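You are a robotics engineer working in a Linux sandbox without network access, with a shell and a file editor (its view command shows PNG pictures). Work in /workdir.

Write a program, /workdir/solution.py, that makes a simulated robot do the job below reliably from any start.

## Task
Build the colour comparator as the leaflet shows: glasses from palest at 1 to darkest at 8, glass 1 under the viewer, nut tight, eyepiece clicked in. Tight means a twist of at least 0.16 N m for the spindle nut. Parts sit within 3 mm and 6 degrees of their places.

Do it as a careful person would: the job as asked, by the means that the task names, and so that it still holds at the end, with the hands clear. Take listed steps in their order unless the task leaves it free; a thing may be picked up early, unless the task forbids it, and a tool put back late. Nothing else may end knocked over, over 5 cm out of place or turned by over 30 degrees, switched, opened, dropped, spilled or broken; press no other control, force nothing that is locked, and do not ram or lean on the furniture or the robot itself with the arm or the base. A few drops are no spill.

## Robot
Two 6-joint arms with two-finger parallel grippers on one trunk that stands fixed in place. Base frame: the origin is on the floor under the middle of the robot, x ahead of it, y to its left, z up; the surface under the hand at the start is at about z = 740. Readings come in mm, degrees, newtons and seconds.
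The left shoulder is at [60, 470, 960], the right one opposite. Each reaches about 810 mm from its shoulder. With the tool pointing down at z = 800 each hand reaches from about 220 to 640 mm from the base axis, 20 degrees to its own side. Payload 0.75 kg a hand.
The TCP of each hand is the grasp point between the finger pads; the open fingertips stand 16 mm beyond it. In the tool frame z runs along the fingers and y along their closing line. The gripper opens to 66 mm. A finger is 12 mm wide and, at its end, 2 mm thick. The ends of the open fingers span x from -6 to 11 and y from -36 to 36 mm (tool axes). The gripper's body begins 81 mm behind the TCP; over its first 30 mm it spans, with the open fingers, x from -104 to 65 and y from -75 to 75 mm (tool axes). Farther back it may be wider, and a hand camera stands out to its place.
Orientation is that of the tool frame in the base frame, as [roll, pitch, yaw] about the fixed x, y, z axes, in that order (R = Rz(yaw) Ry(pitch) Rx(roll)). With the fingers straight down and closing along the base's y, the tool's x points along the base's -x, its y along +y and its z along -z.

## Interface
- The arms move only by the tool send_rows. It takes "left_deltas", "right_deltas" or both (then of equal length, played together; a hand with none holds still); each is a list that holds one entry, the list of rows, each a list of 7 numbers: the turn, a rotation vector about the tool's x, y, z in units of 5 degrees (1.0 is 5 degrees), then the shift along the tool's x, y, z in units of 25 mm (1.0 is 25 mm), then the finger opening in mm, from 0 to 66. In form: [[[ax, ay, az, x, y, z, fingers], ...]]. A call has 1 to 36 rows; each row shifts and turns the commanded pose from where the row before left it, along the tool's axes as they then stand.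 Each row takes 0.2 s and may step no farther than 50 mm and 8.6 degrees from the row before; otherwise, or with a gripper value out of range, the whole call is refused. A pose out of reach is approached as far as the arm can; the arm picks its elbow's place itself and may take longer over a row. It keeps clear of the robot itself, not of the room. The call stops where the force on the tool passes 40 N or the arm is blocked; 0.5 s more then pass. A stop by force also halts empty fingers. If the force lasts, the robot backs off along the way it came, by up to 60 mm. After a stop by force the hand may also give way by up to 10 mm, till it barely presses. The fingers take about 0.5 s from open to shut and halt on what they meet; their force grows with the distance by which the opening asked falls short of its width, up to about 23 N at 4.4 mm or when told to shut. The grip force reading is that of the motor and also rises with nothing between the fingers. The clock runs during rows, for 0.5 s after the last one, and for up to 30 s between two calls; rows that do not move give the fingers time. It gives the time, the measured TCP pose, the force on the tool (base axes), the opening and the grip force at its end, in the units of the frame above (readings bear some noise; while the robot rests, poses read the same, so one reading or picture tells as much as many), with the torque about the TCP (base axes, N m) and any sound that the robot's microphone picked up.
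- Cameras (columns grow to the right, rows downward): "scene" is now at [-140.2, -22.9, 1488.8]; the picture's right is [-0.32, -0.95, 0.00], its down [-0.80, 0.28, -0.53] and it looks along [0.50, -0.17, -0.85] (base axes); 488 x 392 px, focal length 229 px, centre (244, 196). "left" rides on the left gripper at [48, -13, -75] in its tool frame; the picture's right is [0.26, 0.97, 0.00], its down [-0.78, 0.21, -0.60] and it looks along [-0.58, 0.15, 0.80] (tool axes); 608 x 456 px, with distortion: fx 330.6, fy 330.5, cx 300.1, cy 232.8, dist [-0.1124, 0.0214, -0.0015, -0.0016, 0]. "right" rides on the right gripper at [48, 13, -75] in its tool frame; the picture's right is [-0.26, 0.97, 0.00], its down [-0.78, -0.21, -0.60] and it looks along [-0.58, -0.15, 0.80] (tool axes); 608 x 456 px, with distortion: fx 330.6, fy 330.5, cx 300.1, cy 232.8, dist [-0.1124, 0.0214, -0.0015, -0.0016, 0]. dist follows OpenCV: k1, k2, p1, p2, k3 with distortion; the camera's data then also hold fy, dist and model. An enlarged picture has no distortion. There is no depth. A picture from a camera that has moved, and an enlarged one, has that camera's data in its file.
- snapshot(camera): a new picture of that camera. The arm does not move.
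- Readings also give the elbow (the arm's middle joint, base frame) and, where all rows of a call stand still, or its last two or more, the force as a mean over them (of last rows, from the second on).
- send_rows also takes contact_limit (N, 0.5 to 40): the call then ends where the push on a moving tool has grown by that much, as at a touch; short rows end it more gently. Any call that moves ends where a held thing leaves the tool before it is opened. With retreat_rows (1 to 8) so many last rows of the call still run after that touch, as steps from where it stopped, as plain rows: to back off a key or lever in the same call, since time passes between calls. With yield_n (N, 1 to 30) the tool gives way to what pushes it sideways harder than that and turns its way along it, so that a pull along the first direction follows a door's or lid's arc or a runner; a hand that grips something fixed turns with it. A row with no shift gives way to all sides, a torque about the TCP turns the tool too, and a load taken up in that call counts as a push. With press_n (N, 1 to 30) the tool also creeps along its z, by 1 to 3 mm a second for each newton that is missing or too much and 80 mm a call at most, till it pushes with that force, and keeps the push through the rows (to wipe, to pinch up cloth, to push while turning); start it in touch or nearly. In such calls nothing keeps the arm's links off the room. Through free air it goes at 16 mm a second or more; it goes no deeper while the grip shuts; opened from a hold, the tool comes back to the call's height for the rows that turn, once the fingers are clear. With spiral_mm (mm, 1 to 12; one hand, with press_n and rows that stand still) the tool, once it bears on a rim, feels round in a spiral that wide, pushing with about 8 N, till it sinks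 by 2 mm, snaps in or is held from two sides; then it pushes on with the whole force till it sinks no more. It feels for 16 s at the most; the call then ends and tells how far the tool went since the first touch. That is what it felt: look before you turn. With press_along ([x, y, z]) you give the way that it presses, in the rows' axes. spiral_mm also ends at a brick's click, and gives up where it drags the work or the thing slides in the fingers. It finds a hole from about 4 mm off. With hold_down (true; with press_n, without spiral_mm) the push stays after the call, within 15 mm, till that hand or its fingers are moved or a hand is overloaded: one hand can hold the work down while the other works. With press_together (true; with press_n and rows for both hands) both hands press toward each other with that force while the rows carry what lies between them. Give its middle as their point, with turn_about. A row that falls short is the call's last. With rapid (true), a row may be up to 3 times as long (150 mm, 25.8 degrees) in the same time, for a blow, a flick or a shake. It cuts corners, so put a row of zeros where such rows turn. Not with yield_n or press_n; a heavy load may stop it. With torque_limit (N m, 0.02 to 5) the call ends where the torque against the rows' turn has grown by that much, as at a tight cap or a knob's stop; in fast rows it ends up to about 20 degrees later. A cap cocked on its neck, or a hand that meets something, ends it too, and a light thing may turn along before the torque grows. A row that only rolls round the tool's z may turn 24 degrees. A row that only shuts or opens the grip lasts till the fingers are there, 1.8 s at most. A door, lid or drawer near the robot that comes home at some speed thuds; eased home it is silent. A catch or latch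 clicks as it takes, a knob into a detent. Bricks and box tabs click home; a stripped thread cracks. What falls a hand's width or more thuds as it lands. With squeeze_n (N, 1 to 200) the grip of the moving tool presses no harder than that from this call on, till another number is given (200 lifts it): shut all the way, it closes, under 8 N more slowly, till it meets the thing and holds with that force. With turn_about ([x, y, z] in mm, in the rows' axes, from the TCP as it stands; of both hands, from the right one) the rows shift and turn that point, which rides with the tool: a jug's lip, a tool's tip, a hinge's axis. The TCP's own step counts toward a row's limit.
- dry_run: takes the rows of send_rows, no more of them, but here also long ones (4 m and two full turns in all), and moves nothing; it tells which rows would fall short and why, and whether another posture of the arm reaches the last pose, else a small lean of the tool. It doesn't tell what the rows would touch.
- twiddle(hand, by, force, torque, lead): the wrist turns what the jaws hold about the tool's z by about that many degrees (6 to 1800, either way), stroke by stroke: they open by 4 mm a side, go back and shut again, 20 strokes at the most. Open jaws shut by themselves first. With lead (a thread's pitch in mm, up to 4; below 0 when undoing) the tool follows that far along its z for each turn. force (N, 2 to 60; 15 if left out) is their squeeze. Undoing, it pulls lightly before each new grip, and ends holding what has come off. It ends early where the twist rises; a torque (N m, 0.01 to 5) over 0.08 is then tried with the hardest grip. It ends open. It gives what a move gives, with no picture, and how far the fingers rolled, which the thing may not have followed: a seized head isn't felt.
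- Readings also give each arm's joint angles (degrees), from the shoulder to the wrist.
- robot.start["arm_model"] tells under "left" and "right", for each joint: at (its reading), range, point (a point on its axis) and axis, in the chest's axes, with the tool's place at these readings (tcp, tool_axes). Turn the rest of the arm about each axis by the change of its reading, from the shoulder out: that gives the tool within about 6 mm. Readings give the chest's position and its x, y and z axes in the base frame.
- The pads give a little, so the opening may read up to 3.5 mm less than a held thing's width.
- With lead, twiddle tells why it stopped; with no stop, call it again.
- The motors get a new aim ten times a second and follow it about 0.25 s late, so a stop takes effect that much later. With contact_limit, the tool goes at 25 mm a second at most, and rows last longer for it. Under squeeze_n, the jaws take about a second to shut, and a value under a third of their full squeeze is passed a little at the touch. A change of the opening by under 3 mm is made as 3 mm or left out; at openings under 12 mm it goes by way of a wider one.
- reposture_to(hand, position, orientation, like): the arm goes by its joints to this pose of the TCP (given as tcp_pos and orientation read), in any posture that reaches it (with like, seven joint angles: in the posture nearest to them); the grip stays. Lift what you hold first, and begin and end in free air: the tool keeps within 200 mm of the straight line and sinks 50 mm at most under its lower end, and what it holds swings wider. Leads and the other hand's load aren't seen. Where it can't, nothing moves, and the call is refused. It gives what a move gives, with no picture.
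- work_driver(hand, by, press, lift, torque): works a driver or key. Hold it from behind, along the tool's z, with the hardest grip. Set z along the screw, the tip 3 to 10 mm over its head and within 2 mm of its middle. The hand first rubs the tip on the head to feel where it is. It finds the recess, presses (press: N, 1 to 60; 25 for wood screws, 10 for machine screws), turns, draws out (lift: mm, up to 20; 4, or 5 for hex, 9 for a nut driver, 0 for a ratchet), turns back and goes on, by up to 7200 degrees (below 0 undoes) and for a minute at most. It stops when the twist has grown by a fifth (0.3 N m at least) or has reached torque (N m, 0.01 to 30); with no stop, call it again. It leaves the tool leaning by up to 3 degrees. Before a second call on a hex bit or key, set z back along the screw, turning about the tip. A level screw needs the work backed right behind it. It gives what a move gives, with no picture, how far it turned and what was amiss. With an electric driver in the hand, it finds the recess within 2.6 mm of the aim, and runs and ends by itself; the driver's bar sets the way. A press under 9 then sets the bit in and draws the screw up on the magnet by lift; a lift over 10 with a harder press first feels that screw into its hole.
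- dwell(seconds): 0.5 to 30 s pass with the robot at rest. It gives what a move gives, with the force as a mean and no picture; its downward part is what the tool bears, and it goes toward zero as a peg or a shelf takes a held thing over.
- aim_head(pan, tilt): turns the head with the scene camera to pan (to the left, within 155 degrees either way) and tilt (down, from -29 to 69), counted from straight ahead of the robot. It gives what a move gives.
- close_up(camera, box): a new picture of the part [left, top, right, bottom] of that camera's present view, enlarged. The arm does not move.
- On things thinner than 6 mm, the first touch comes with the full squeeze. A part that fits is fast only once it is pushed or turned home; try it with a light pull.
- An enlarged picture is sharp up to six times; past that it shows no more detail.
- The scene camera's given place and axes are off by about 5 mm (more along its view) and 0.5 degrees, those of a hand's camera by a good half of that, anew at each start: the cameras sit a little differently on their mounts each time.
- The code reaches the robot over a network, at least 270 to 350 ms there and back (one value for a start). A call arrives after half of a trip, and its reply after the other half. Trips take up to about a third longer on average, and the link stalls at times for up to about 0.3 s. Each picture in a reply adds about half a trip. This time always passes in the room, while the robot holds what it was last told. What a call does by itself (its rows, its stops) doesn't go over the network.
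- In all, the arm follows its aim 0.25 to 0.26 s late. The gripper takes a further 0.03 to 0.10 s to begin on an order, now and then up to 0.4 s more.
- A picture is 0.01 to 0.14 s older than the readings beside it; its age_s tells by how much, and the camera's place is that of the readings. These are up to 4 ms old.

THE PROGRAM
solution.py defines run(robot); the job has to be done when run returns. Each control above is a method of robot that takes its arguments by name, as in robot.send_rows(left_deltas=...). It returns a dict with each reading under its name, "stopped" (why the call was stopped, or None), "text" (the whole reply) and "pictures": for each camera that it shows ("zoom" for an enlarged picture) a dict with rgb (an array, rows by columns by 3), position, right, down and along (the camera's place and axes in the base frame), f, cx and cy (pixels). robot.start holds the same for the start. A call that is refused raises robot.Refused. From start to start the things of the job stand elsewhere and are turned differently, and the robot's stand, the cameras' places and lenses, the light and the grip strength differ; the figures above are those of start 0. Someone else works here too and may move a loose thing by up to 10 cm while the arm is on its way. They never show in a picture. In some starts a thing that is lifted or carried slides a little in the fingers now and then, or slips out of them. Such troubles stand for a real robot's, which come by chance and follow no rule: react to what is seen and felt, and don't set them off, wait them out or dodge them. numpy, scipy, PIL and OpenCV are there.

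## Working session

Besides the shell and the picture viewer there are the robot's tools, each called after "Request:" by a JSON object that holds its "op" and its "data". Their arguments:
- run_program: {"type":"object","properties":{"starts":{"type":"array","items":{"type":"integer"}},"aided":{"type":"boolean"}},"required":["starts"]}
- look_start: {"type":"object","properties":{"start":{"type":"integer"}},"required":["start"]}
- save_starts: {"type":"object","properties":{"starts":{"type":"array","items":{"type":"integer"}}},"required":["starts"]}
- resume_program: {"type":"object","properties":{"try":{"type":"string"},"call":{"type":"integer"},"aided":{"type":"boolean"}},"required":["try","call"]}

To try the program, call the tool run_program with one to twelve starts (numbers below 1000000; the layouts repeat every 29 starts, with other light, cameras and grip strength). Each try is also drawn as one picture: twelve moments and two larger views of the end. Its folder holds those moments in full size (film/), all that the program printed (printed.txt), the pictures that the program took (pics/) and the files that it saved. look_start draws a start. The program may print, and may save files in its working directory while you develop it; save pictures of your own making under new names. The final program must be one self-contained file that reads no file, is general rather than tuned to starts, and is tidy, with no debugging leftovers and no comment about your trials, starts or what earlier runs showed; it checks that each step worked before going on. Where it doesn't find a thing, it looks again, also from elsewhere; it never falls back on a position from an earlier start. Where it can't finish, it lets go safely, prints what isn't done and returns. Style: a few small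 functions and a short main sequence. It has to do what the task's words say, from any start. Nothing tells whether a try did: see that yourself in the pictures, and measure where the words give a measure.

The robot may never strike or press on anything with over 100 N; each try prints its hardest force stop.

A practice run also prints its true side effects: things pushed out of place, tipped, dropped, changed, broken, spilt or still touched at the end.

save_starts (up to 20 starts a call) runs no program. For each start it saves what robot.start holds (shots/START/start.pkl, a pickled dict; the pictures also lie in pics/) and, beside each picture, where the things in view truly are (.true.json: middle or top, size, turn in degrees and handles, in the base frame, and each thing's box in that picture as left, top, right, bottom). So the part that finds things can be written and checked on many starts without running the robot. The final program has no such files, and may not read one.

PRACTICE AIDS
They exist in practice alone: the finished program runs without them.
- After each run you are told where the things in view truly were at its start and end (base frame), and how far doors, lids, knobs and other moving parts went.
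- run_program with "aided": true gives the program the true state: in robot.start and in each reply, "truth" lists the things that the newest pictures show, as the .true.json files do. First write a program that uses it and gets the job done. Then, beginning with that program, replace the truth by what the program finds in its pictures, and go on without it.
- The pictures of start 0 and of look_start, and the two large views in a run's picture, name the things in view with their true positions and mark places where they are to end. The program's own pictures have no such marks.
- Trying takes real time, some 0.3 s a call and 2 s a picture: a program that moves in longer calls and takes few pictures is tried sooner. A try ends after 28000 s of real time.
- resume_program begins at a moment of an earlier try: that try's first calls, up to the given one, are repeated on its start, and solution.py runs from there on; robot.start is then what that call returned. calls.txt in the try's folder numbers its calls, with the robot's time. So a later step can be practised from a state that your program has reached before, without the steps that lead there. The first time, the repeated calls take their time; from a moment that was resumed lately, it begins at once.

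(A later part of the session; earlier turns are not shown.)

```bash
cd /workdir && cat src/40_eye* src/45_survey*
```

```text
# ---------------------------------------------------------------- the hands' cameras

def variances(*deviations):
    return np.diag(np.square(np.hstack(deviations), dtype=float))


class Eye:
    """A hand's camera, with a Kalman filter over the joints' errors, the camera's mount and the part last seen."""

    def __init__(self, robot, arm):
        self.robot, self.arm = robot, arm
        self.lens = robot.start["pictures"][arm.side]
        self.mount = self.given_mount = inverse(arm.hand) @ camera_pose(self.lens)
        self.restart()

    def restart(self):
        """Forgets all; of the joints' errors it is only known that they shift the fingertips little."""
        arm = self.arm
        arm.offsets, self.mount, self.target, self.joints = np.zeros(6), self.given_mount, None, arm.joints
        usual = backward(arm.shoulder, pose(DOWN, [400, 0.4 * arm.shoulder[1], 880]))
        shift = slopes(lambda q: forward(arm.shoulder, q), usual)[:3] / 5
        self.spread = variances(np.ones(6), [3.5] * 3, [0.35] * 3, np.ones(6))
        self.spread[:6, :6] = np.linalg.inv(np.linalg.inv(variances(1.5, 1.5, 1.5, 3, 2, 3.5)) + shift.T @ shift)

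    def box_round(self, points):
        """The part of the picture that holds these points."""
        local = apply(inverse(self.arm.hand @ self.mount), points)
        rays = np.clip(local[:, :2] / np.maximum(local[:, 2:], 10), -1.2, 1.2)
        rays *= 1 + self.lens["dist"][0] * np.sum(rays ** 2, axis=1, keepdims=True)
        size = np.array(self.lens["rgb"].shape[1::-1])
        pixels = np.clip(self.lens["f"] * rays + [self.lens["cx"], self.lens["cy"]], 0, size)
        half = size / 2 * np.clip(((np.ptp(pixels, axis=0) + 50) / size).max(), 0.2, 1)
        middle = np.clip((pixels.min(0) + pixels.max(0)) / 2, half, size - half)
        return np.r_[middle - half, middle + half].round().astype(int).tolist()

    def view(self, points):
        """A close-up of these points."""
        arm = self.arm
        picture = self.robot.close_up(camera=arm.side, box=self.box_round(points))["pictures"]["zoom"]
        arm.joints = backward(arm.shoulder, camera_pose(picture) @ inverse(self.given_mount))
        return View(picture, arm.hand @ self.mount)

    def find_fingertips(self):
        """Learns from the open fingers how the camera sits on the hand."""
        shape = fingertip_shape(self.arm.width)
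        view = self.view(apply(self.arm.hand, 1.4 * shape.points))
        view.camera = self.mount
        T, share, information = view.fit(shape, np.eye(4), self.spread[6:12, 6:12])
        if share > 0.75:
            self.mount = inverse(T) @ self.mount
            self.spread[6:12, 6:12] = np.linalg.inv(np.linalg.inv(self.spread[6:12, 6:12]) + information)
            self.spread[6:9, 6:9] += variances([0.3] * 3)
        return share > 0.75

    def attend(self, part, doubt):
        """Takes the part as the filter's target, whose pose is known with the covariance doubt."""
        self.target = part
        self.spread[12:], self.spread[:, 12:] = 0, 0
        self.spread[12:, 12:] = doubt

    def observe(self, view):
        """Fits the target in the view and, if enough of its outline is found, corrects the filter."""
        arm, part = self.arm, self.target
        self.spread[:6, :6] += variances(np.abs(arm.joints - self.joints) * [0.002, 0.005, 0.005, 0.003, 0.003, 0.001])
        self.joints = arm.joints

        def seeming(change):
            camera = forward(arm.shoulder, arm.joints + arm.offsets + change[:6]) @ nudged(np.eye(4), change[6:12])
            return view.camera @ inverse(camera @ self.mount) @ nudged(part.pose, change[12:])

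        H = slopes(seeming, np.zeros(18))
        ray = (part.pose - view.camera)[:3, 3] * (0.002 + 0.1 / part.span)
        spread = H @ self.spread @ H.T + variances([0.2] * 3, [0.1 + 10 / part.span] * 3)
        spread[:3, :3] += np.outer(ray, ray)
        T, share, information = view.fit(part.shape, part.pose, spread)
        if share < FOUND:
            return False
        gain = self.spread @ H.T @ np.linalg.inv(spread)
        change = gain @ gap(T, part.pose)
        self.spread -= gain @ (spread - np.linalg.inv(np.linalg.inv(spread) + information)) @ gain.T
        arm.offsets = arm.offsets + change[:6]
        self.mount = nudged(np.eye(4), change[6:12]) @ self.mount
        part.pose = nudged(part.pose, change[12:])
        view.camera = arm.hand @ self.mount
        return True


# ---------------------------------------------------------------- finding the parts on the table

ZOOM, PITCH = 5, 2.5
ZONE = np.stack(np.meshgrid(np.arange(225, 730, PITCH), np.arange(-625, 626, PITCH), TABLE, indexing="ij"), -1)[:, :, 0]

# By part, in the order of search: its colour as a multiple of the table's, and the height and size of that patch.
LOOKS = {"base": ((1.71, 1.35, 1.01), 34, 45), "wheel": ((1.2, 1.01, 0.88), 6, 30), "viewer": ((0.6, 0.89, 0.78), 24, 20),
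         "cell": ((1.08, 0.63, 0.38), 30, 11), "shield": ((0.33, 0.29, 0.27), 35, 16), "cover": ((0.72, 0.66, 0.61), 10, 8),
         "eyepiece": ((0.43, 0.37, 0.32), 25, 9), "nut": ((1.57, 1.04, 0.33), 13, 8), "filter": ((0.45, 0.56, 1.04), 11, 8),
         "white": ((1.98, 1.64, 1.38), 12, 4), "cream": ((1.95, 1.51, 0.9), 12, 4), "yellow": ((1.91, 1.38, 0.26), 12, 4),
         "gold": ((1.57, 0.92, 0.28), 12, 4), "orange": ((1.71, 0.55, 0.29), 12, 4), "red": ((1.23, 0.34, 0.3), 12, 4),
         "brown": ((0.68, 0.38, 0.31), 12, 4), "black": ((0.42, 0.35, 0.31), 12, 4)}


def mosaic(whole, tiles):
    """Enlarged tiles of a picture, put together and each brought to the exposure of the whole."""
    rgb = cv2.resize(whole["rgb"], None, fx=ZOOM, fy=ZOOM)
    for tile in tiles:
        k = whole["f"] * ZOOM / tile["f"]
        warp = np.c_[k * np.eye(2), [whole[c] * ZOOM - 0.5 - k * (tile[c] - 0.5) for c in ("cx", "cy")]]
        sharp = cv2.warpAffine(tile["rgb"], warp, rgb.shape[1::-1], borderMode=cv2.BORDER_REPLICATE)
        inside = cv2.warpAffine(np.ones(tile["rgb"].shape[:2], np.uint8), warp, rgb.shape[1::-1], flags=cv2.INTER_NEAREST) > 0
        gain = np.median(rgb[inside][::11] / (sharp[inside][::11] + 0.5), axis=0)
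        rgb[inside] = np.minimum(255, gain * sharp[inside])
    return dict(whole, rgb=rgb, **{key: whole[key] * ZOOM for key in ("f", "cx", "cy")})


def overview(robot):
    """A sharp picture of the whole table from the head."""
    whole = robot.snapshot(camera="scene")["pictures"]["scene"]
    size = np.array(whole["rgb"].shape[1::-1])
    tile, pixels = size // ZOOM, View(whole, camera_pose(whole)).pixels(ZONE[::10, ::10] + [0, 0, 20]).reshape(-1, 2)
    low, high = (pixels.min(0) - 4).clip(0, size), (pixels.max(0) + 4).clip(0, size)
    starts = [np.linspace(a, b - side, 1 + int((b - a) / side)).round() for a, b, side in zip(low, high, tile)]
    boxes = [np.r_[corner, corner + tile].astype(int).tolist() for corner in itertools.product(*starts)]
    return mosaic(whole, [robot.close_up(camera="scene", box=box)["pictures"]["zoom"] for box in boxes])


class Survey:
    """A view of the table, in which loose parts are sought by their colours and then told by their edges."""

    def __init__(self, view, bodies):
        self.view, self.free = view, np.ones(view.rgb.shape[:2], np.float32)
        self.rule_out(bodies)
        spots = view.pixels(ZONE[::3, ::3]).astype(np.float32)
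        self.table = np.median(cv2.remap(view.rgb, spots, None, 0)[cv2.remap(self.free, spots, None, 0) > 0], axis=0)
        self.free[self.off_table()] = 0

    def off_table(self):
        """What lies round the table, and the wide things that reach over it from the picture's border."""
        tint = np.log((cv2.resize(self.view.rgb, None, fx=0.25, fy=0.25, interpolation=cv2.INTER_AREA) + 10.0) / (self.table + 10))
        foreign = ((tint.std(2) > 0.075) | (tint.mean(2) < -0.35)).astype(np.uint8)
        foreign = cv2.morphologyEx(foreign, cv2.MORPH_CLOSE, np.ones((3, 3)))
        kernel = np.ones((int(25 * self.view.scale(at(*self.view.on_plane(self.view.size / 2, TABLE)[0]))) | 1,) * 2)
        labels = cv2.connectedComponents(cv2.erode(foreign, kernel))[1]
        outer = np.isin(labels, np.r_[labels[[0, -1]].ravel(), labels[:, [0, -1]].ravel()]) & (labels > 0)
        top = max(cv2.findContours(1 - foreign, cv2.RETR_EXTERNAL, cv2.CHAIN_APPROX_SIMPLE)[0], key=cv2.contourArea)
        outer = cv2.dilate(outer.astype(np.uint8), kernel) | cv2.fillConvexPoly(np.ones_like(foreign), cv2.convexHull(top), 0)
        return cv2.resize(outer, self.view.size.tolist()) > 0

    def rule_out(self, bodies):
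        self.view.screens += bodies
        for solid, T in bodies:
            pixels = self.view.pixels(apply(T, solid.corners)).clip(-9999, 9999).round().astype(np.int32)
            cv2.fillConvexPoly(self.free, cv2.convexHull(pixels), 0)

    def hunches(self, name, height):
        """The places on the table where a patch of the part's colour shows at that height, and how clearly."""
        colour, _, size = LOOKS[name]
        spots = self.view.pixels(ZONE + [0, 0, height]).astype(np.float32)
        misfit = np.log((cv2.remap(self.view.rgb, spots, None, cv2.INTER_LINEAR) / self.table + 0.3) / np.add(colour, 0.3))
        like = np.exp(-misfit.mean(2) ** 2 / 0.08 - misfit.var(2) / 0.004) * cv2.remap(self.free, spots, None, 0)
        like = cv2.GaussianBlur(like, (0, 0), 0.7 * size / PITCH) - 0.6 * cv2.blur(like, (int(8 * size / PITCH),) * 2)
        for _ in range(12):
            best = np.unravel_index(like.argmax(), like.shape)
            if like[best] > 0.15:
                yield like[best], ZONE[best]
            cv2.circle(like, np.array(best[::-1]).tolist(), int((12 + 2 * size) / PITCH), 0, -1)

    def match(self, part, stances):
        """The merit and the pose of the best fit of the part in one of these stances, also turned end for end."""
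        _, height, size = LOOKS[part.name]
        step, patches, rough = 1.2 + size / 15, [apply(T, [0, 0, height]) for T in stances], []
        for clarity, spot in self.hunches(part.name, patches[0][2] - TABLE):
            starts = [at(*(spot - patch)[:2]) @ T for T, patch in zip(stances, patches)]
            rough += [(score + 0.3 * clarity, clarity, T) for score, T in self.view.search(part.shape, starts, 8 + size, step, 2)]
        found = [(0, None)]
        for _, clarity, T in sorted(rough, key=lambda item: -item[0])[:3]:
            middle = at(*apply(T, [0, 0, part.height / 2]))
            for twin in [T, middle @ at(yaw=180) @ inverse(middle) @ T][:len(stances)]:
                fit, share, _ = self.view.refine(part.shape, twin, twin, variances(8, 8, 0.2, 0.3, 0.3, 10), 2 * step)
                sharpness = sum(score for score, _ in self.view.search(part.shape, [fit], 0, 1, 1))
                found.append(((share + sharpness + 0.5 * clarity) / 2.5, fit))
                log("      ", part.name, "%.2f %.2f %.2f" % (share, sharpness, clarity), fit[:3, 3], round(tilt_of(fit)), round(yaw_of(fit)))
        return max(found, key=lambda item: item[0])

    def find(self, part):
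        """The part's pose, upright or lying, or None."""
        yaws = {"base": range(0, 360, 6), "viewer": range(0, 360, 8), "wheel": range(0, 45, 5)}.get(part.name, [0])
        merit, T = self.match(part, [part.resting(yaw) for yaw in yaws])
        if part.span < 25 and merit < 0.72:
            rival, lying = self.match(part, [part.resting(yaw, 88) for yaw in range(0, 360, 15)])
            merit, T = (rival, lying) if rival > merit + 0.03 else (merit, T)
        log("   find", part.name, round(merit, 2))
        return T if merit > FOUND else None

    def place(self, parts):
        """Gives their poses to those of the parts that are found; gives the others."""
        missing = []
        for part in sorted(parts, key=lambda part: list(LOOKS).index(part.name)):
            T = self.find(part)
            if T is None:
                missing.append(part)
            else:
                part.pose = T
                self.rule_out(part.bodies())
        return missing


def disturbed(before, after, parts):
    """Whether the place of any of these parts looks different in two views from the same camera pose."""
    change = np.log(after.tone / before.tone)
    change = np.abs(change - np.median(change, axis=(0, 1))).max(2)
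    spots = [after.pixels(apply(part.pose, part.shape.points))[None].astype(np.float32) for part in parts]
    log("  glance", [(part.name, round(float(x), 3)) for part, pixels in zip(parts, spots) if (x := np.percentile(cv2.remap(change, pixels, None, 0), 75)) > 0.025])
    return any(np.percentile(cv2.remap(change, pixels, None, 0), 75) > 0.05 for pixels in spots)


def tabbed_cup(view, wheel):
    """The number of the cup, from 0, beside which the green tab shows, or None."""
    patch = list(itertools.product(range(15, 23), range(-4, 5), [0]))
    spots = view.pixels([apply(wheel @ cup, patch) for cup in CUPS]).astype(np.float32)
    red, green, blue = np.moveaxis(cv2.remap(view.rgb, spots, None, 0).astype(float), -1, 0)
    counts = np.sum(green > 1.15 * np.maximum(red, blue) + 5, axis=1)
    log("  tab", counts)
    return counts.argmax() if counts.max() > 4 + 3 * np.sort(counts)[-2] else None
```

```bash
cd /workdir && cat src/50_plan*
```

```text
# ---------------------------------------------------------------- room to move

def surface(corners, spacing):
    """Points over the sides and ends of a body whose corners come in the order of itertools.product."""
    box = np.array(corners, float).reshape(2, 2, 2, 3)
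    counts = [2 + int(norm(np.diff(box, axis=axis), axis=-1).max() / spacing) for axis in range(3)]
    shares = np.array(list(itertools.product(*(np.linspace(0, 1, count) for count in counts))))
    shares = shares[np.any((shares == 0) | (shares == 1), axis=1)]
    u, v, w = (np.c_[1 - share, share] for share in shares.T)
    return np.einsum("ni,nj,nk,ijkc->nc", u, v, w, box)


@functools.cache
def hand_points(opening):
    """Points on the fingers, the gripper's body, its cameras and the wrist, in the tool frame."""
    fingers = [surface(solid.corners, 7) for solid in finger_solids(opening)]
    boxes = [((-25, 30), (-23 - opening / 2, 23 + opening / 2), (-81, -60)), ((-22, 22), (-75, 75), (-115, -81)),
             ((38, 65), (-25, 25), (-97, -72)), ((-104, -40), (-22, 22), (-150, -103)), ((-45, 45), (-45, 45), (-245, -115))]
    return np.vstack(fingers + [surface(list(itertools.product(*box)), 12) for box in boxes])


class Relief:
    """How high bodies stand over each spot of the table, when they are widened by a margin."""

    def __init__(self, bodies, margin, least=0):
        self.tops = np.full((700, 1400), TABLE, np.float32)
        for corners in sorted((apply(T, solid.corners) for solid, T in bodies), key=lambda body: body[:, 2].max()):
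            cv2.fillConvexPoly(self.tops, cv2.convexHull(np.stack(self.cells(corners)[::-1], 1)), corners[:, 2].max())
        self.tops = cv2.dilate(self.tops, cv2.getStructuringElement(cv2.MORPH_ELLIPSE, (2 * margin + 1,) * 2)).clip(TABLE + least)

    def cells(self, points):
        return tuple(np.clip(points[:, :2].round() + [-150, 700], 0, np.array(self.tops.shape) - 1).astype(np.int32).T)

    def clearance(self, points):
        return (points[:, 2] - self.tops[self.cells(points)]).min()


def bodies_of(parts, *but):
    return [body for part in parts.values() if part.pose is not None and part not in but for body in part.bodies()]


Grasp = collections.namedtuple("Grasp", "worker lean flip")
LEANS = (0, 12, -12, 24, -24, 36, -36, 48, -48, 60, -60, 90, -90)
RELAY = 4  # the cost of putting a part down on the way


def grasp_of(part, lean, flip=0):
    """The hand's pose in the part's frame, leaning about the fingers' closing line; what is turned is held on the wrist's axis."""
    rise = 3 * np.cos(np.radians(lean)) + 5 * abs(np.sin(np.radians(lean)))
    aside = 0 if part.name in ("wheel", "nut") else 2.8
    return at(z=part.grip + rise, yaw=flip) @ pose(turn_by([0, -lean, 0]) @ DOWN) @ at(-aside, 0, -13)


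def grasps_of(part, workers, seating=False):
    """The ways to hold the part, or only those in which it can be put on its seat."""
    low, high = (-90, 90) if not seating else (0, 0) if part.name == "nut" else (-24 if part.height > 40 else -48, 24)
    leans = [lean for lean in LEANS if low <= lean <= high]
    return [Grasp(*choice) for choice in itertools.product(workers, leans, (0, 180) if part.name == "viewer" else (0,))]


def headroom(part):
    """How far above its grasp the hand waits to look at the part."""
    return min(part.height - part.grip, 20) + 26


def opening_for(part):
    return min(66, round(2 * part.radius + 11))


def effort(arm, hands, rise):
    """The cost of hand poses that are reached from that far above."""
    return np.maximum(arm.strain(hands), arm.strain(at(z=rise) @ hands)) + 6 * (1 + hands[..., 2, 2])


class Room:
    """The table as the hand meets it while it deals with one part; the reserved bodies' places are to be left free."""

    def __init__(self, part, bodies, reserved=()):
        self.part, self.points, self.taken = part, hand_points(opening_for(part)), [*bodies, *reserved]
        self.tight, self.roomy = Relief(bodies, 3), Relief(bodies, 10)

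    def best_hand(self, arm, place, grasp, slack=0):
        """The cost and the pose of the handiest of the grasps, turned about its axis, of the part at this place."""
        hands = place @ self.part.spins @ grasp
        hands = hands[(np.abs(hands[:, 2, 1]) < 0.25) & (hands[:, 2, 2] < -0.4)]
        costs, best = effort(arm, hands, headroom(self.part)) if len(hands) else [], (np.inf, None)
        for k in np.argsort(costs):
            if costs[k] >= best[0]:
                break
            points = apply(hands[k], self.points) + [0, 0, slack]
            if arm.off_body(points) and self.tight.clearance(points) > 1:
                cost = costs[k] + 2 * (self.roomy.clearance(points) < 1) + max(0, points[:, 0].max() - 640) / 8
                best = min(best, (cost, hands[k]), key=lambda option: option[0])
        return best

    def options(self, place, grasps, slack=0):
        """The cost and the hand's pose for each of the grasps that will do at this place."""
        found = {grasp: self.best_hand(grasp.worker.arm, place, grasp_of(self.part, *grasp[1:]), slack) for grasp in grasps}
        return {grasp: (cost + 1.5 * self.part.tries[grasp], hand) for grasp, (cost, hand) in found.items() if cost < np.inf}

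    def picks(self, workers):
        return self.options(self.part.pose, grasps_of(self.part, workers), 5 * self.part.mounted)

    def free_places(self):
        """Poses in which the part can rest on the table clear of all else, the nearest first."""
        part, relief = self.part, Relief(self.taken, 10)
        reach = max(part.span, part.height / 2)
        disc = np.array([[r * np.cos(a), r * np.sin(a), TABLE] for r in np.linspace(0, reach + 14, 8) for a in np.arange(0, 6.3, 0.15)])
        spots = [at(x, y) for x in np.arange(275 + reach, 610 - reach, 35) for y in range(-455, 456, 35)]
        spots = sorted((spot for spot in spots if relief.clearance(apply(spot, disc)) > -1), key=lambda spot: norm((spot - part.pose)[:2, 3]))
        if part.name == "viewer":
            return [spot @ part.resting(yaw) for spot in spots for yaw in range(0, 360, 60)]
        lying = [spot @ part.resting(yaw, 88) for spot in spots[:10] for yaw in range(0, 360, 45)] if tilt_of(part.pose) > 45 else []
        return [spot @ part.resting() for spot in spots] + lying


def route(room, workers, ends):
    """The first leg of the cheapest way to where ends are the costs of putting the part; with no ends, to any free place.

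    Gives the grasp, the hand's pose for the pick and, unless that is the last leg, the pose in which to leave the part."""
    part, grasps = room.part, grasps_of(room.part, workers)
    picks, onward = room.picks(workers), {grasp: (cost, None) for grasp, (cost, _) in ends.items()}
    if min((picks[grasp][0] + onward[grasp][0] for grasp in picks.keys() & onward.keys()), default=np.inf) > RELAY + 1:
        stops = [(place, room.options(place, grasps)) for place in room.free_places()]
        for place, stop in stops * 2:
            rest = min((cost + onward[grasp][0] for grasp, (cost, _) in stop.items() if grasp in onward), default=np.inf) if ends else 0
            for grasp, (cost, _) in stop.items():
                total = RELAY + norm((place - part.pose)[:2, 3]) / 200 + cost + rest
                if total < onward.get(grasp, [np.inf])[0]:
                    onward[grasp] = total, place
    grasp = min((grasp for grasp in picks if grasp in onward), key=lambda grasp: picks[grasp][0] + onward[grasp][0], default=None)
    if grasp is None:
        raise Trouble(f"neither hand can bring the {part.name}")
    log("  route", part.name, grasp.worker.arm.side, grasp[1:], "cost %.1f + %.1f" % (picks[grasp][0], onward[grasp][0]), None if onward[grasp][1] is None else (onward[grasp][1][:3, 3].round(), round(tilt_of(onward[grasp][1]))))
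    return grasp, picks[grasp][1], onward[grasp][1]


def towed(base, shift):
    """The poses through which the base goes when it is pulled by its spindle; its far end trails."""
    way, step = [base.pose], np.r_[shift, 0] / 5
    for _ in range(5):
        turn = np.degrees(np.cross(-40 * way[-1][:3, 0], step)[2] / (85 ** 2 + 40 ** 2))
        way.append(at(*step) @ way[-1] @ at(-40, yaw=turn) @ at(40))
    return np.array(way)


def in_the_way(parts, way):
    """The loose parts to which the base would come too near on this way."""
    margins = np.linspace(8, 18 + 0.1 * norm((way[-1] - way[0])[:2, 3]), len(way))

    def distances(part):
        rim = apply(part.pose, part.corners) if part.name != "viewer" else apply(part.pose, part.shape.points)
        return np.array([norm(np.maximum(np.abs(apply(inverse(T), rim)[:, :2]) - [105, 66], 0), axis=1).min() for T in way])

    near = {part: distances(part) for part in parts.values() if part.anchor and norm((part.pose - way[-1])[:2, 3]) < 330}
    return [part for part, distance in near.items() if np.any(distance < np.minimum(margins, distance[0] - 3))]


def on_base(part):
    return on_base(part.anchor) @ part.seat if part.anchor else np.eye(4)


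def shut_in(parts, workers, place):
    """The loose parts near the base at which no hand will safely get when their turn comes, with the base at that place."""
    order, found = list(parts.values()), []
    for k, part in enumerate(order):
        if part.anchor and norm((part.pose - place)[:2, 3]) < 300:
            built = [body for other in order[:k] for x in (0, 8) for body in other.bodies(at(x) @ place @ on_base(other))]
            room = Room(part, built + [body for other in order[k + 1:] for body in other.bodies()])
            if not room.options(at(4) @ part.pose, grasps_of(part, workers)):
                found.append(part)
    return found


def seating_costs(parts, workers, places):
    """How hard it is for the arms to get at the seats, for each of these places of the base."""
    costs = 0
    for part in [part for part in parts.values() if part.anchor]:
        options = []
        for worker, lean, flip in grasps_of(part, workers, seating=True):
            if lean in (0, -24, -48, 24 * (part.name == "viewer")):
                hands = places[:, None] @ on_base(part) @ part.spins[::3] @ grasp_of(part, lean, flip)
                far = norm((part.pose[:3, 3] - worker.arm.shoulder)[:2]) > 720
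                options.append(effort(worker.arm, hands, part.depth + 30).min(1) + RELAY * far)
        costs += np.min(options, axis=0) * (1 if part.name in ("nut", "viewer", "eyepiece") else 0.4)
    return costs


def best_tow(parts, workers, toll):
    """The shift of the base that makes the job easiest, if that is worth the toll, and the parts that have to make way for it."""
    shifts = np.array(list(itertools.product(range(0, -181, -20), range(-160, 161, 20))))
    ways, moved = np.array([towed(parts["base"], shift) for shift in shifts]), shifts.any(1)
    costs = seating_costs(parts, workers, np.array([at(12 * far) @ way[-1] for way, far in zip(ways, moved)]))
    costs += toll * moved + norm(shifts, axis=1) / 50 + [3 * len(in_the_way(parts, way)) for way in ways]
    costs[[far and apply(way[-1], parts["base"].corners)[:, 0].min() < 265 for way, far in zip(ways, moved)]] = np.inf
    stuck = functools.cache(lambda part: not Room(part, bodies_of(parts, part)).picks(workers))
    best = np.inf, None, None
    for k in np.argsort(costs):
        if costs[k] < best[0]:
            near = in_the_way(parts, ways[k])
            shut = [part for part in shut_in(parts, workers, ways[k, -1]) if part not in near]
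            cost = costs[k] + 3 * len(shut) + 50 * sum(map(stuck, near + shut))
            best = min(best, (cost, shifts[k], [part for part in near + shut if not stuck(part)]), key=lambda plan: plan[0])
    if best[1] is None:
        raise Trouble("the base cannot be brought within reach")
    log("  tow", best[1], "cost %.1f, staying %.1f" % (best[0], costs[~moved][0]), [part.name for part in best[2]])
    return best[1:]
```

```bash
cd /workdir && cat src/60_worker*
```

```text
# ---------------------------------------------------------------- looking, taking and putting

VANTAGES = [(0, 35, 0), (35, 30, 70), (-35, 30, -70), (0, 15, 140), (0, 55, 20)]  # swing, lean and spin of the hand


class Worker:
    """An arm with its camera, and the part which it holds."""

    def __init__(self, robot, side, parts):
        self.parts, self.arm = parts, Arm(robot, side)
        self.eye = Eye(robot, self.arm)
        self.home = pose(DOWN, [330, 520 * np.sign(self.arm.shoulder[1]), 1000])
        self.held, self.hold = None, None

    def fly(self, goal):
        """Goes to the goal or over it, no higher than is needed to pass over all that may lie between."""
        arm, relief = self.arm, Relief(bodies_of(self.parts, self.held), 14, least=66)
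        points = hand_points(66)
        if self.held:
            points = np.vstack([points, apply(self.hold, self.held.corners)])
        way = [arm.hand] + [forward(arm.shoulder, joints) for joints in arm.line(arm.hand, goal, 15)]
        level = 24 + max(T[2, 3] - relief.clearance(apply(T, points)) for T in way)
        if level > arm.hand[2, 3] + 8:
            arm.move(at(z=level - arm.hand[2, 3]) @ arm.hand, stride=20)
        arm.move(at(z=max(0, level - goal[2, 3])) @ goal, rest=2)

    def travel(self, goal):
        self.fly(goal)
        if norm(gap(goal, self.arm.hand)[:2]) > 25:
            raise Trouble(f"the {self.arm.side} hand did not get to its place")
        if self.arm.hand[2, 3] > goal[2, 3] + 8:
            self.arm.move(goal, stride=18)

    def park(self):
        if norm((self.home - self.arm.hand)[:3, 3]) > 50:
            self.arm.opening = 66
            self.fly(self.home)

    def face(self, point, swing, lean, spin):
        """Brings the camera to where it sees the point, as nearly in that way as the arm allows."""
        arm = self.arm
        bearing = np.degrees(np.arctan2(*(point - arm.shoulder)[1::-1]))
        hands = [at(*point, bearing + swing) @ pose(turn_by([0, -angle, 0]) @ DOWN) @ at(yaw=spin) @ at(60, 0, -170)
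                 for angle in sorted(range(-10, 61, 5), key=lambda angle: abs(angle - lean))]
        hands = [hand for hand in hands if arm.strain(hand) < 2 and arm.off_body(apply(hand, hand_points(66)))]
        if hands:
            arm.opening = 66
            self.fly(hands[0])

    def view(self, *parts):
        if self.held:
            self.held.pose = self.arm.hand @ self.hold
        return self.eye.view(np.vstack([apply(part.pose, part.shape.points) for part in parts]))

    def screened(self, view, part):
        """The view, with all that may hide the part."""
        hand = view.camera @ inverse(self.eye.mount)
        near = [body for body in bodies_of(self.parts, part, self.held) if norm((body[1] - part.pose)[:2, 3]) < 100 + 2 * part.span]
        view.screens = near + [(solid, hand) for solid in finger_solids(self.arm.width)]
        if self.held and self.held is not part:
            view.screens += self.held.bodies(hand @ self.hold)
        return view

    def calibrate(self, doubt, vantages):
        """Learns the errors of the arm and of its camera from several views of the base."""
        base = self.parts["base"]
        self.eye.restart()
        for vantage in vantages:
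            self.face(apply(base.pose, [0, 0, 34]), *vantage)
            if self.eye.find_fingertips():
                break
        else:
            raise Trouble(f"the {self.arm.side} camera does not make out its fingers")
        self.eye.attend(base, doubt)
        seen = 0
        for vantage in vantages:
            self.face(apply(base.pose, [0, 0, 34]), *vantage)
            seen += self.eye.observe(self.screened(self.view(base), base))
        if seen < len(vantages) - 1:
            raise Trouble(f"the {self.arm.side} camera does not make out the base")

    def locate(self, part, view=None):
        """Measures where the part is, as this arm has to reach for it."""
        part.level()
        self.eye.attend(part, variances(4, 4, 0.8, 0.3, 0.3, 3))
        if not self.eye.observe(self.screened(view or self.view(part), part)):
            raise Trouble(f"the {part.name} is not where it was")

    def peek(self, part, hand):
        """Locates the part from beside that pose of the hand, where what the hand holds hides the least of it."""
        def merit(beside):
            view = self.screened(View(self.eye.lens, beside @ self.eye.mount), part)
            reachable = self.arm.off_body(apply(beside, hand_points(66)))
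            return min(len(view.outline(part.shape, part.pose)[0]), 140) * reachable - 30 * self.arm.strain(beside)

        self.fly(max((at(*turn_by([0, 0, yaw]) @ [far, 0, 25]) @ hand for far in (80, 130) for yaw in range(0, 360, 45)), key=merit))
        self.locate(part)

    def hover(self, part, goal):
        """Goes to the hand pose that the function goal gives, which depends on where the part is."""
        hidden = self.held and self.held.span > 40
        if hidden:
            self.peek(part, goal())
        self.travel(goal())
        for _ in range(3):
            if self.held and not self.regard():
                raise Trouble(f"the {self.held.name} is not in the fingers")
            if not hidden:
                self.locate(part)
            miss = gap(goal(), self.arm.hand)
            if norm(miss[:2]) < 7 and miss[2] < 7 and norm(miss[3:]) < 6:
                return
            self.arm.move(at(z=4) @ goal(), stride=15)

    def close_in(self, goal, heights, tolerance):
        """Comes down by these heights, and once more from above if the hand ends too far to the side."""
        for _ in range(3):
            self.arm.lower(goal, heights)
            if norm(gap(goal, self.arm.hand)[:2]) < tolerance:
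                return
            self.arm.move(at(z=heights[0] + 12) @ goal, stride=15)
        raise Trouble(f"the {self.arm.side} hand does not settle over its place")

    def close_on(self, part, hand, guide):
        """Shuts the fingers on the part with the hand in that pose, as it is found by a look at the guide."""
        arm, rise = self.arm, headroom(part)
        grasp, arm.opening = inverse(guide.pose) @ hand, opening_for(part)
        self.hover(guide, lambda: at(z=rise) @ guide.pose @ grasp)
        self.close_in(guide.pose @ grasp, [rise - 8, rise - 18], 2.7)
        arm.lower(guide.pose @ grasp, [8, 3, 0.3])
        if norm(gap(guide.pose @ grasp, arm.hand)[:3]) > 5:
            raise Trouble(f"the fingers do not get down round the {part.name}")
        arm.grip(0)
        if not self.holds(part):
            raise Trouble(f"the fingers have not shut on the {part.name}")

    def holds(self, part):
        return -4.5 < self.arm.width - 2 * part.radius < 3

    def regard(self):
        """Measures how the held part sits in the fingers; tells whether it is there."""
        arm, part, pads = self.arm, self.held, at(2.8, 0, 14)
        view = self.screened(self.view(part), part)
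        H = slopes(lambda step: arm.hand @ pads @ nudged(np.eye(4), step) @ inverse(pads) @ self.hold, np.zeros(6))
        T, share, _ = view.fit(part.shape, part.pose, H @ variances(1.2, 0.4, 1, 0.6, 1.5, 1.5) @ H.T)
        if share < 0.8:
            slid = view.fit(part.shape, part.pose, H @ variances(4, 0.5, 4, 1, 8, 3) @ H.T)
            T, share = slid[:2] if slid[1] > share + 0.05 else (T, share)
        if share > FOUND:
            self.hold = inverse(arm.hand) @ T
        return share > FOUND and self.holds(part)

    def pick(self, part, hand):
        self.close_on(part, hand, part.anchor if part.mounted else part)
        self.held, self.hold, part.mounted = part, inverse(self.arm.hand) @ part.pose, False
        self.hold[1, 3] -= apply(self.hold, [0, 0, part.grip])[1]

    def let_go(self):
        """Lets up, opens the fingers and draws them off upward."""
        arm = self.arm
        if self.held:
            self.held.pose, self.held = arm.hand @ self.hold, None
        arm.bear(0)
        arm.grip(min(66, max(arm.opening, arm.width + 12)))
        arm.move(at(z=32) @ arm.hand, stride=15)

    def turn_for(self, room, place, slack):
        """The place, turned about its axis as suits the hand that holds the part; None if it cannot be reached."""
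        hand = room.best_hand(self.arm, place, inverse(self.hold), slack)[1]
        return None if hand is None else hand @ self.hold

    def set_down(self, room, places):
        """Stands the held part on the first of these places on the table that the hand can reach."""
        place = next((T for T in (self.turn_for(room, place, 3) for place in places) if T is not None), None)
        if place is None:
            raise Trouble(f"there is no place to put the {self.held.name} down")
        self.travel(at(z=22) @ place @ inverse(self.hold))
        self.regard()
        self.arm.lower(place @ inverse(self.hold), [12, 5, 1.5, 0])
        self.let_go()

    def sink(self, goal, doubt=0):
        """Pushes the held part down to the goal, whose height is in that much doubt, and rocks it where it catches."""
        for radius in (0, 1.2, 2.2):
            if radius:
                self.arm.wiggle(radius)
            self.arm.lower(goal, [3, 0.5, -1.5] if radius == 0 else [-1.5])
            if gap(self.arm.hand, goal)[2] < 1.5:
                return
        if gap(self.arm.hand, goal)[2] > doubt:
            raise Trouble(f"the {self.held.name} does not go in")

    def insert(self, room):
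        """Lowers the held part on to its seat."""
        part = self.held
        place = self.turn_for(room, part.anchor.pose @ part.seat, 8)
        if place is None:
            raise Trouble(f"the {part.name} cannot be brought to its seat as it is held")
        seat = part.seated(place)

        def above(height):
            return at(z=height) @ part.anchor.pose @ seat @ inverse(self.hold)

        self.hover(part.anchor, lambda: above(part.depth + 20))
        self.close_in(above(part.depth), [12, 8, 5, 2.5], 1.8)
        self.arm.lower(above(part.depth), [0.5])
        if part.depth > 8:
            self.sink(above(part.depth - 5.5))
        if part.depth > 12:
            self.arm.move(above(7), stride=6)
        self.sink(above(0), min(0.4 * part.depth, 3.5))
        self.held, part.mounted, part.place = None, True, seat

    def check_seat(self, part):
        """Makes sure by a picture of both that the part sits on its anchor; in doubt it looks again from elsewhere."""
        place = None
        for vantage in [None, *VANTAGES[:3]]:
            if vantage:
                self.face(part.pose[:3, 3], *vantage)
            view = self.view(part, part.anchor)
            with contextlib.suppress(Trouble):
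                self.locate(part.anchor, view)
                T, share, _ = self.screened(view, part).fit(part.shape, part.pose, variances(1.5, 1.5, 3, 2.5, 2.5, 3))
                if share > FOUND:
                    place = inverse(part.anchor.pose) @ T
                    miss = inverse(part.seat) @ place
                    log("  seat", part.name, miss[:3, 3], "tilt %.1f yaw %.1f" % (tilt_of(miss), yaw_of(place)))
                    if norm(miss[:2, 3]) < 3.6 and miss[2, 3] < 2.5 and tilt_of(miss) < 5:
                        part.place = part.seated(T)
                        return
        part.place, part.mounted = (part.pose, False) if place is None else (place, True)
        raise Trouble(f"the {part.name} does not sit right")

    def withdraw(self):
        """Stands what the fingers hold on a free place and goes home with them open."""
        if self.held and self.holds(self.held):
            room = Room(self.held, bodies_of(self.parts, self.held))
            self.set_down(room, sorted(room.free_places(), key=lambda place: room.best_hand(self.arm, place, inverse(self.hold))[0]
                                       + norm((place - self.arm.hand)[:2, 3]) / 200))
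        elif self.held or self.arm.hand[2, 3] < TABLE + 200:
            self.let_go()
        self.park()
```

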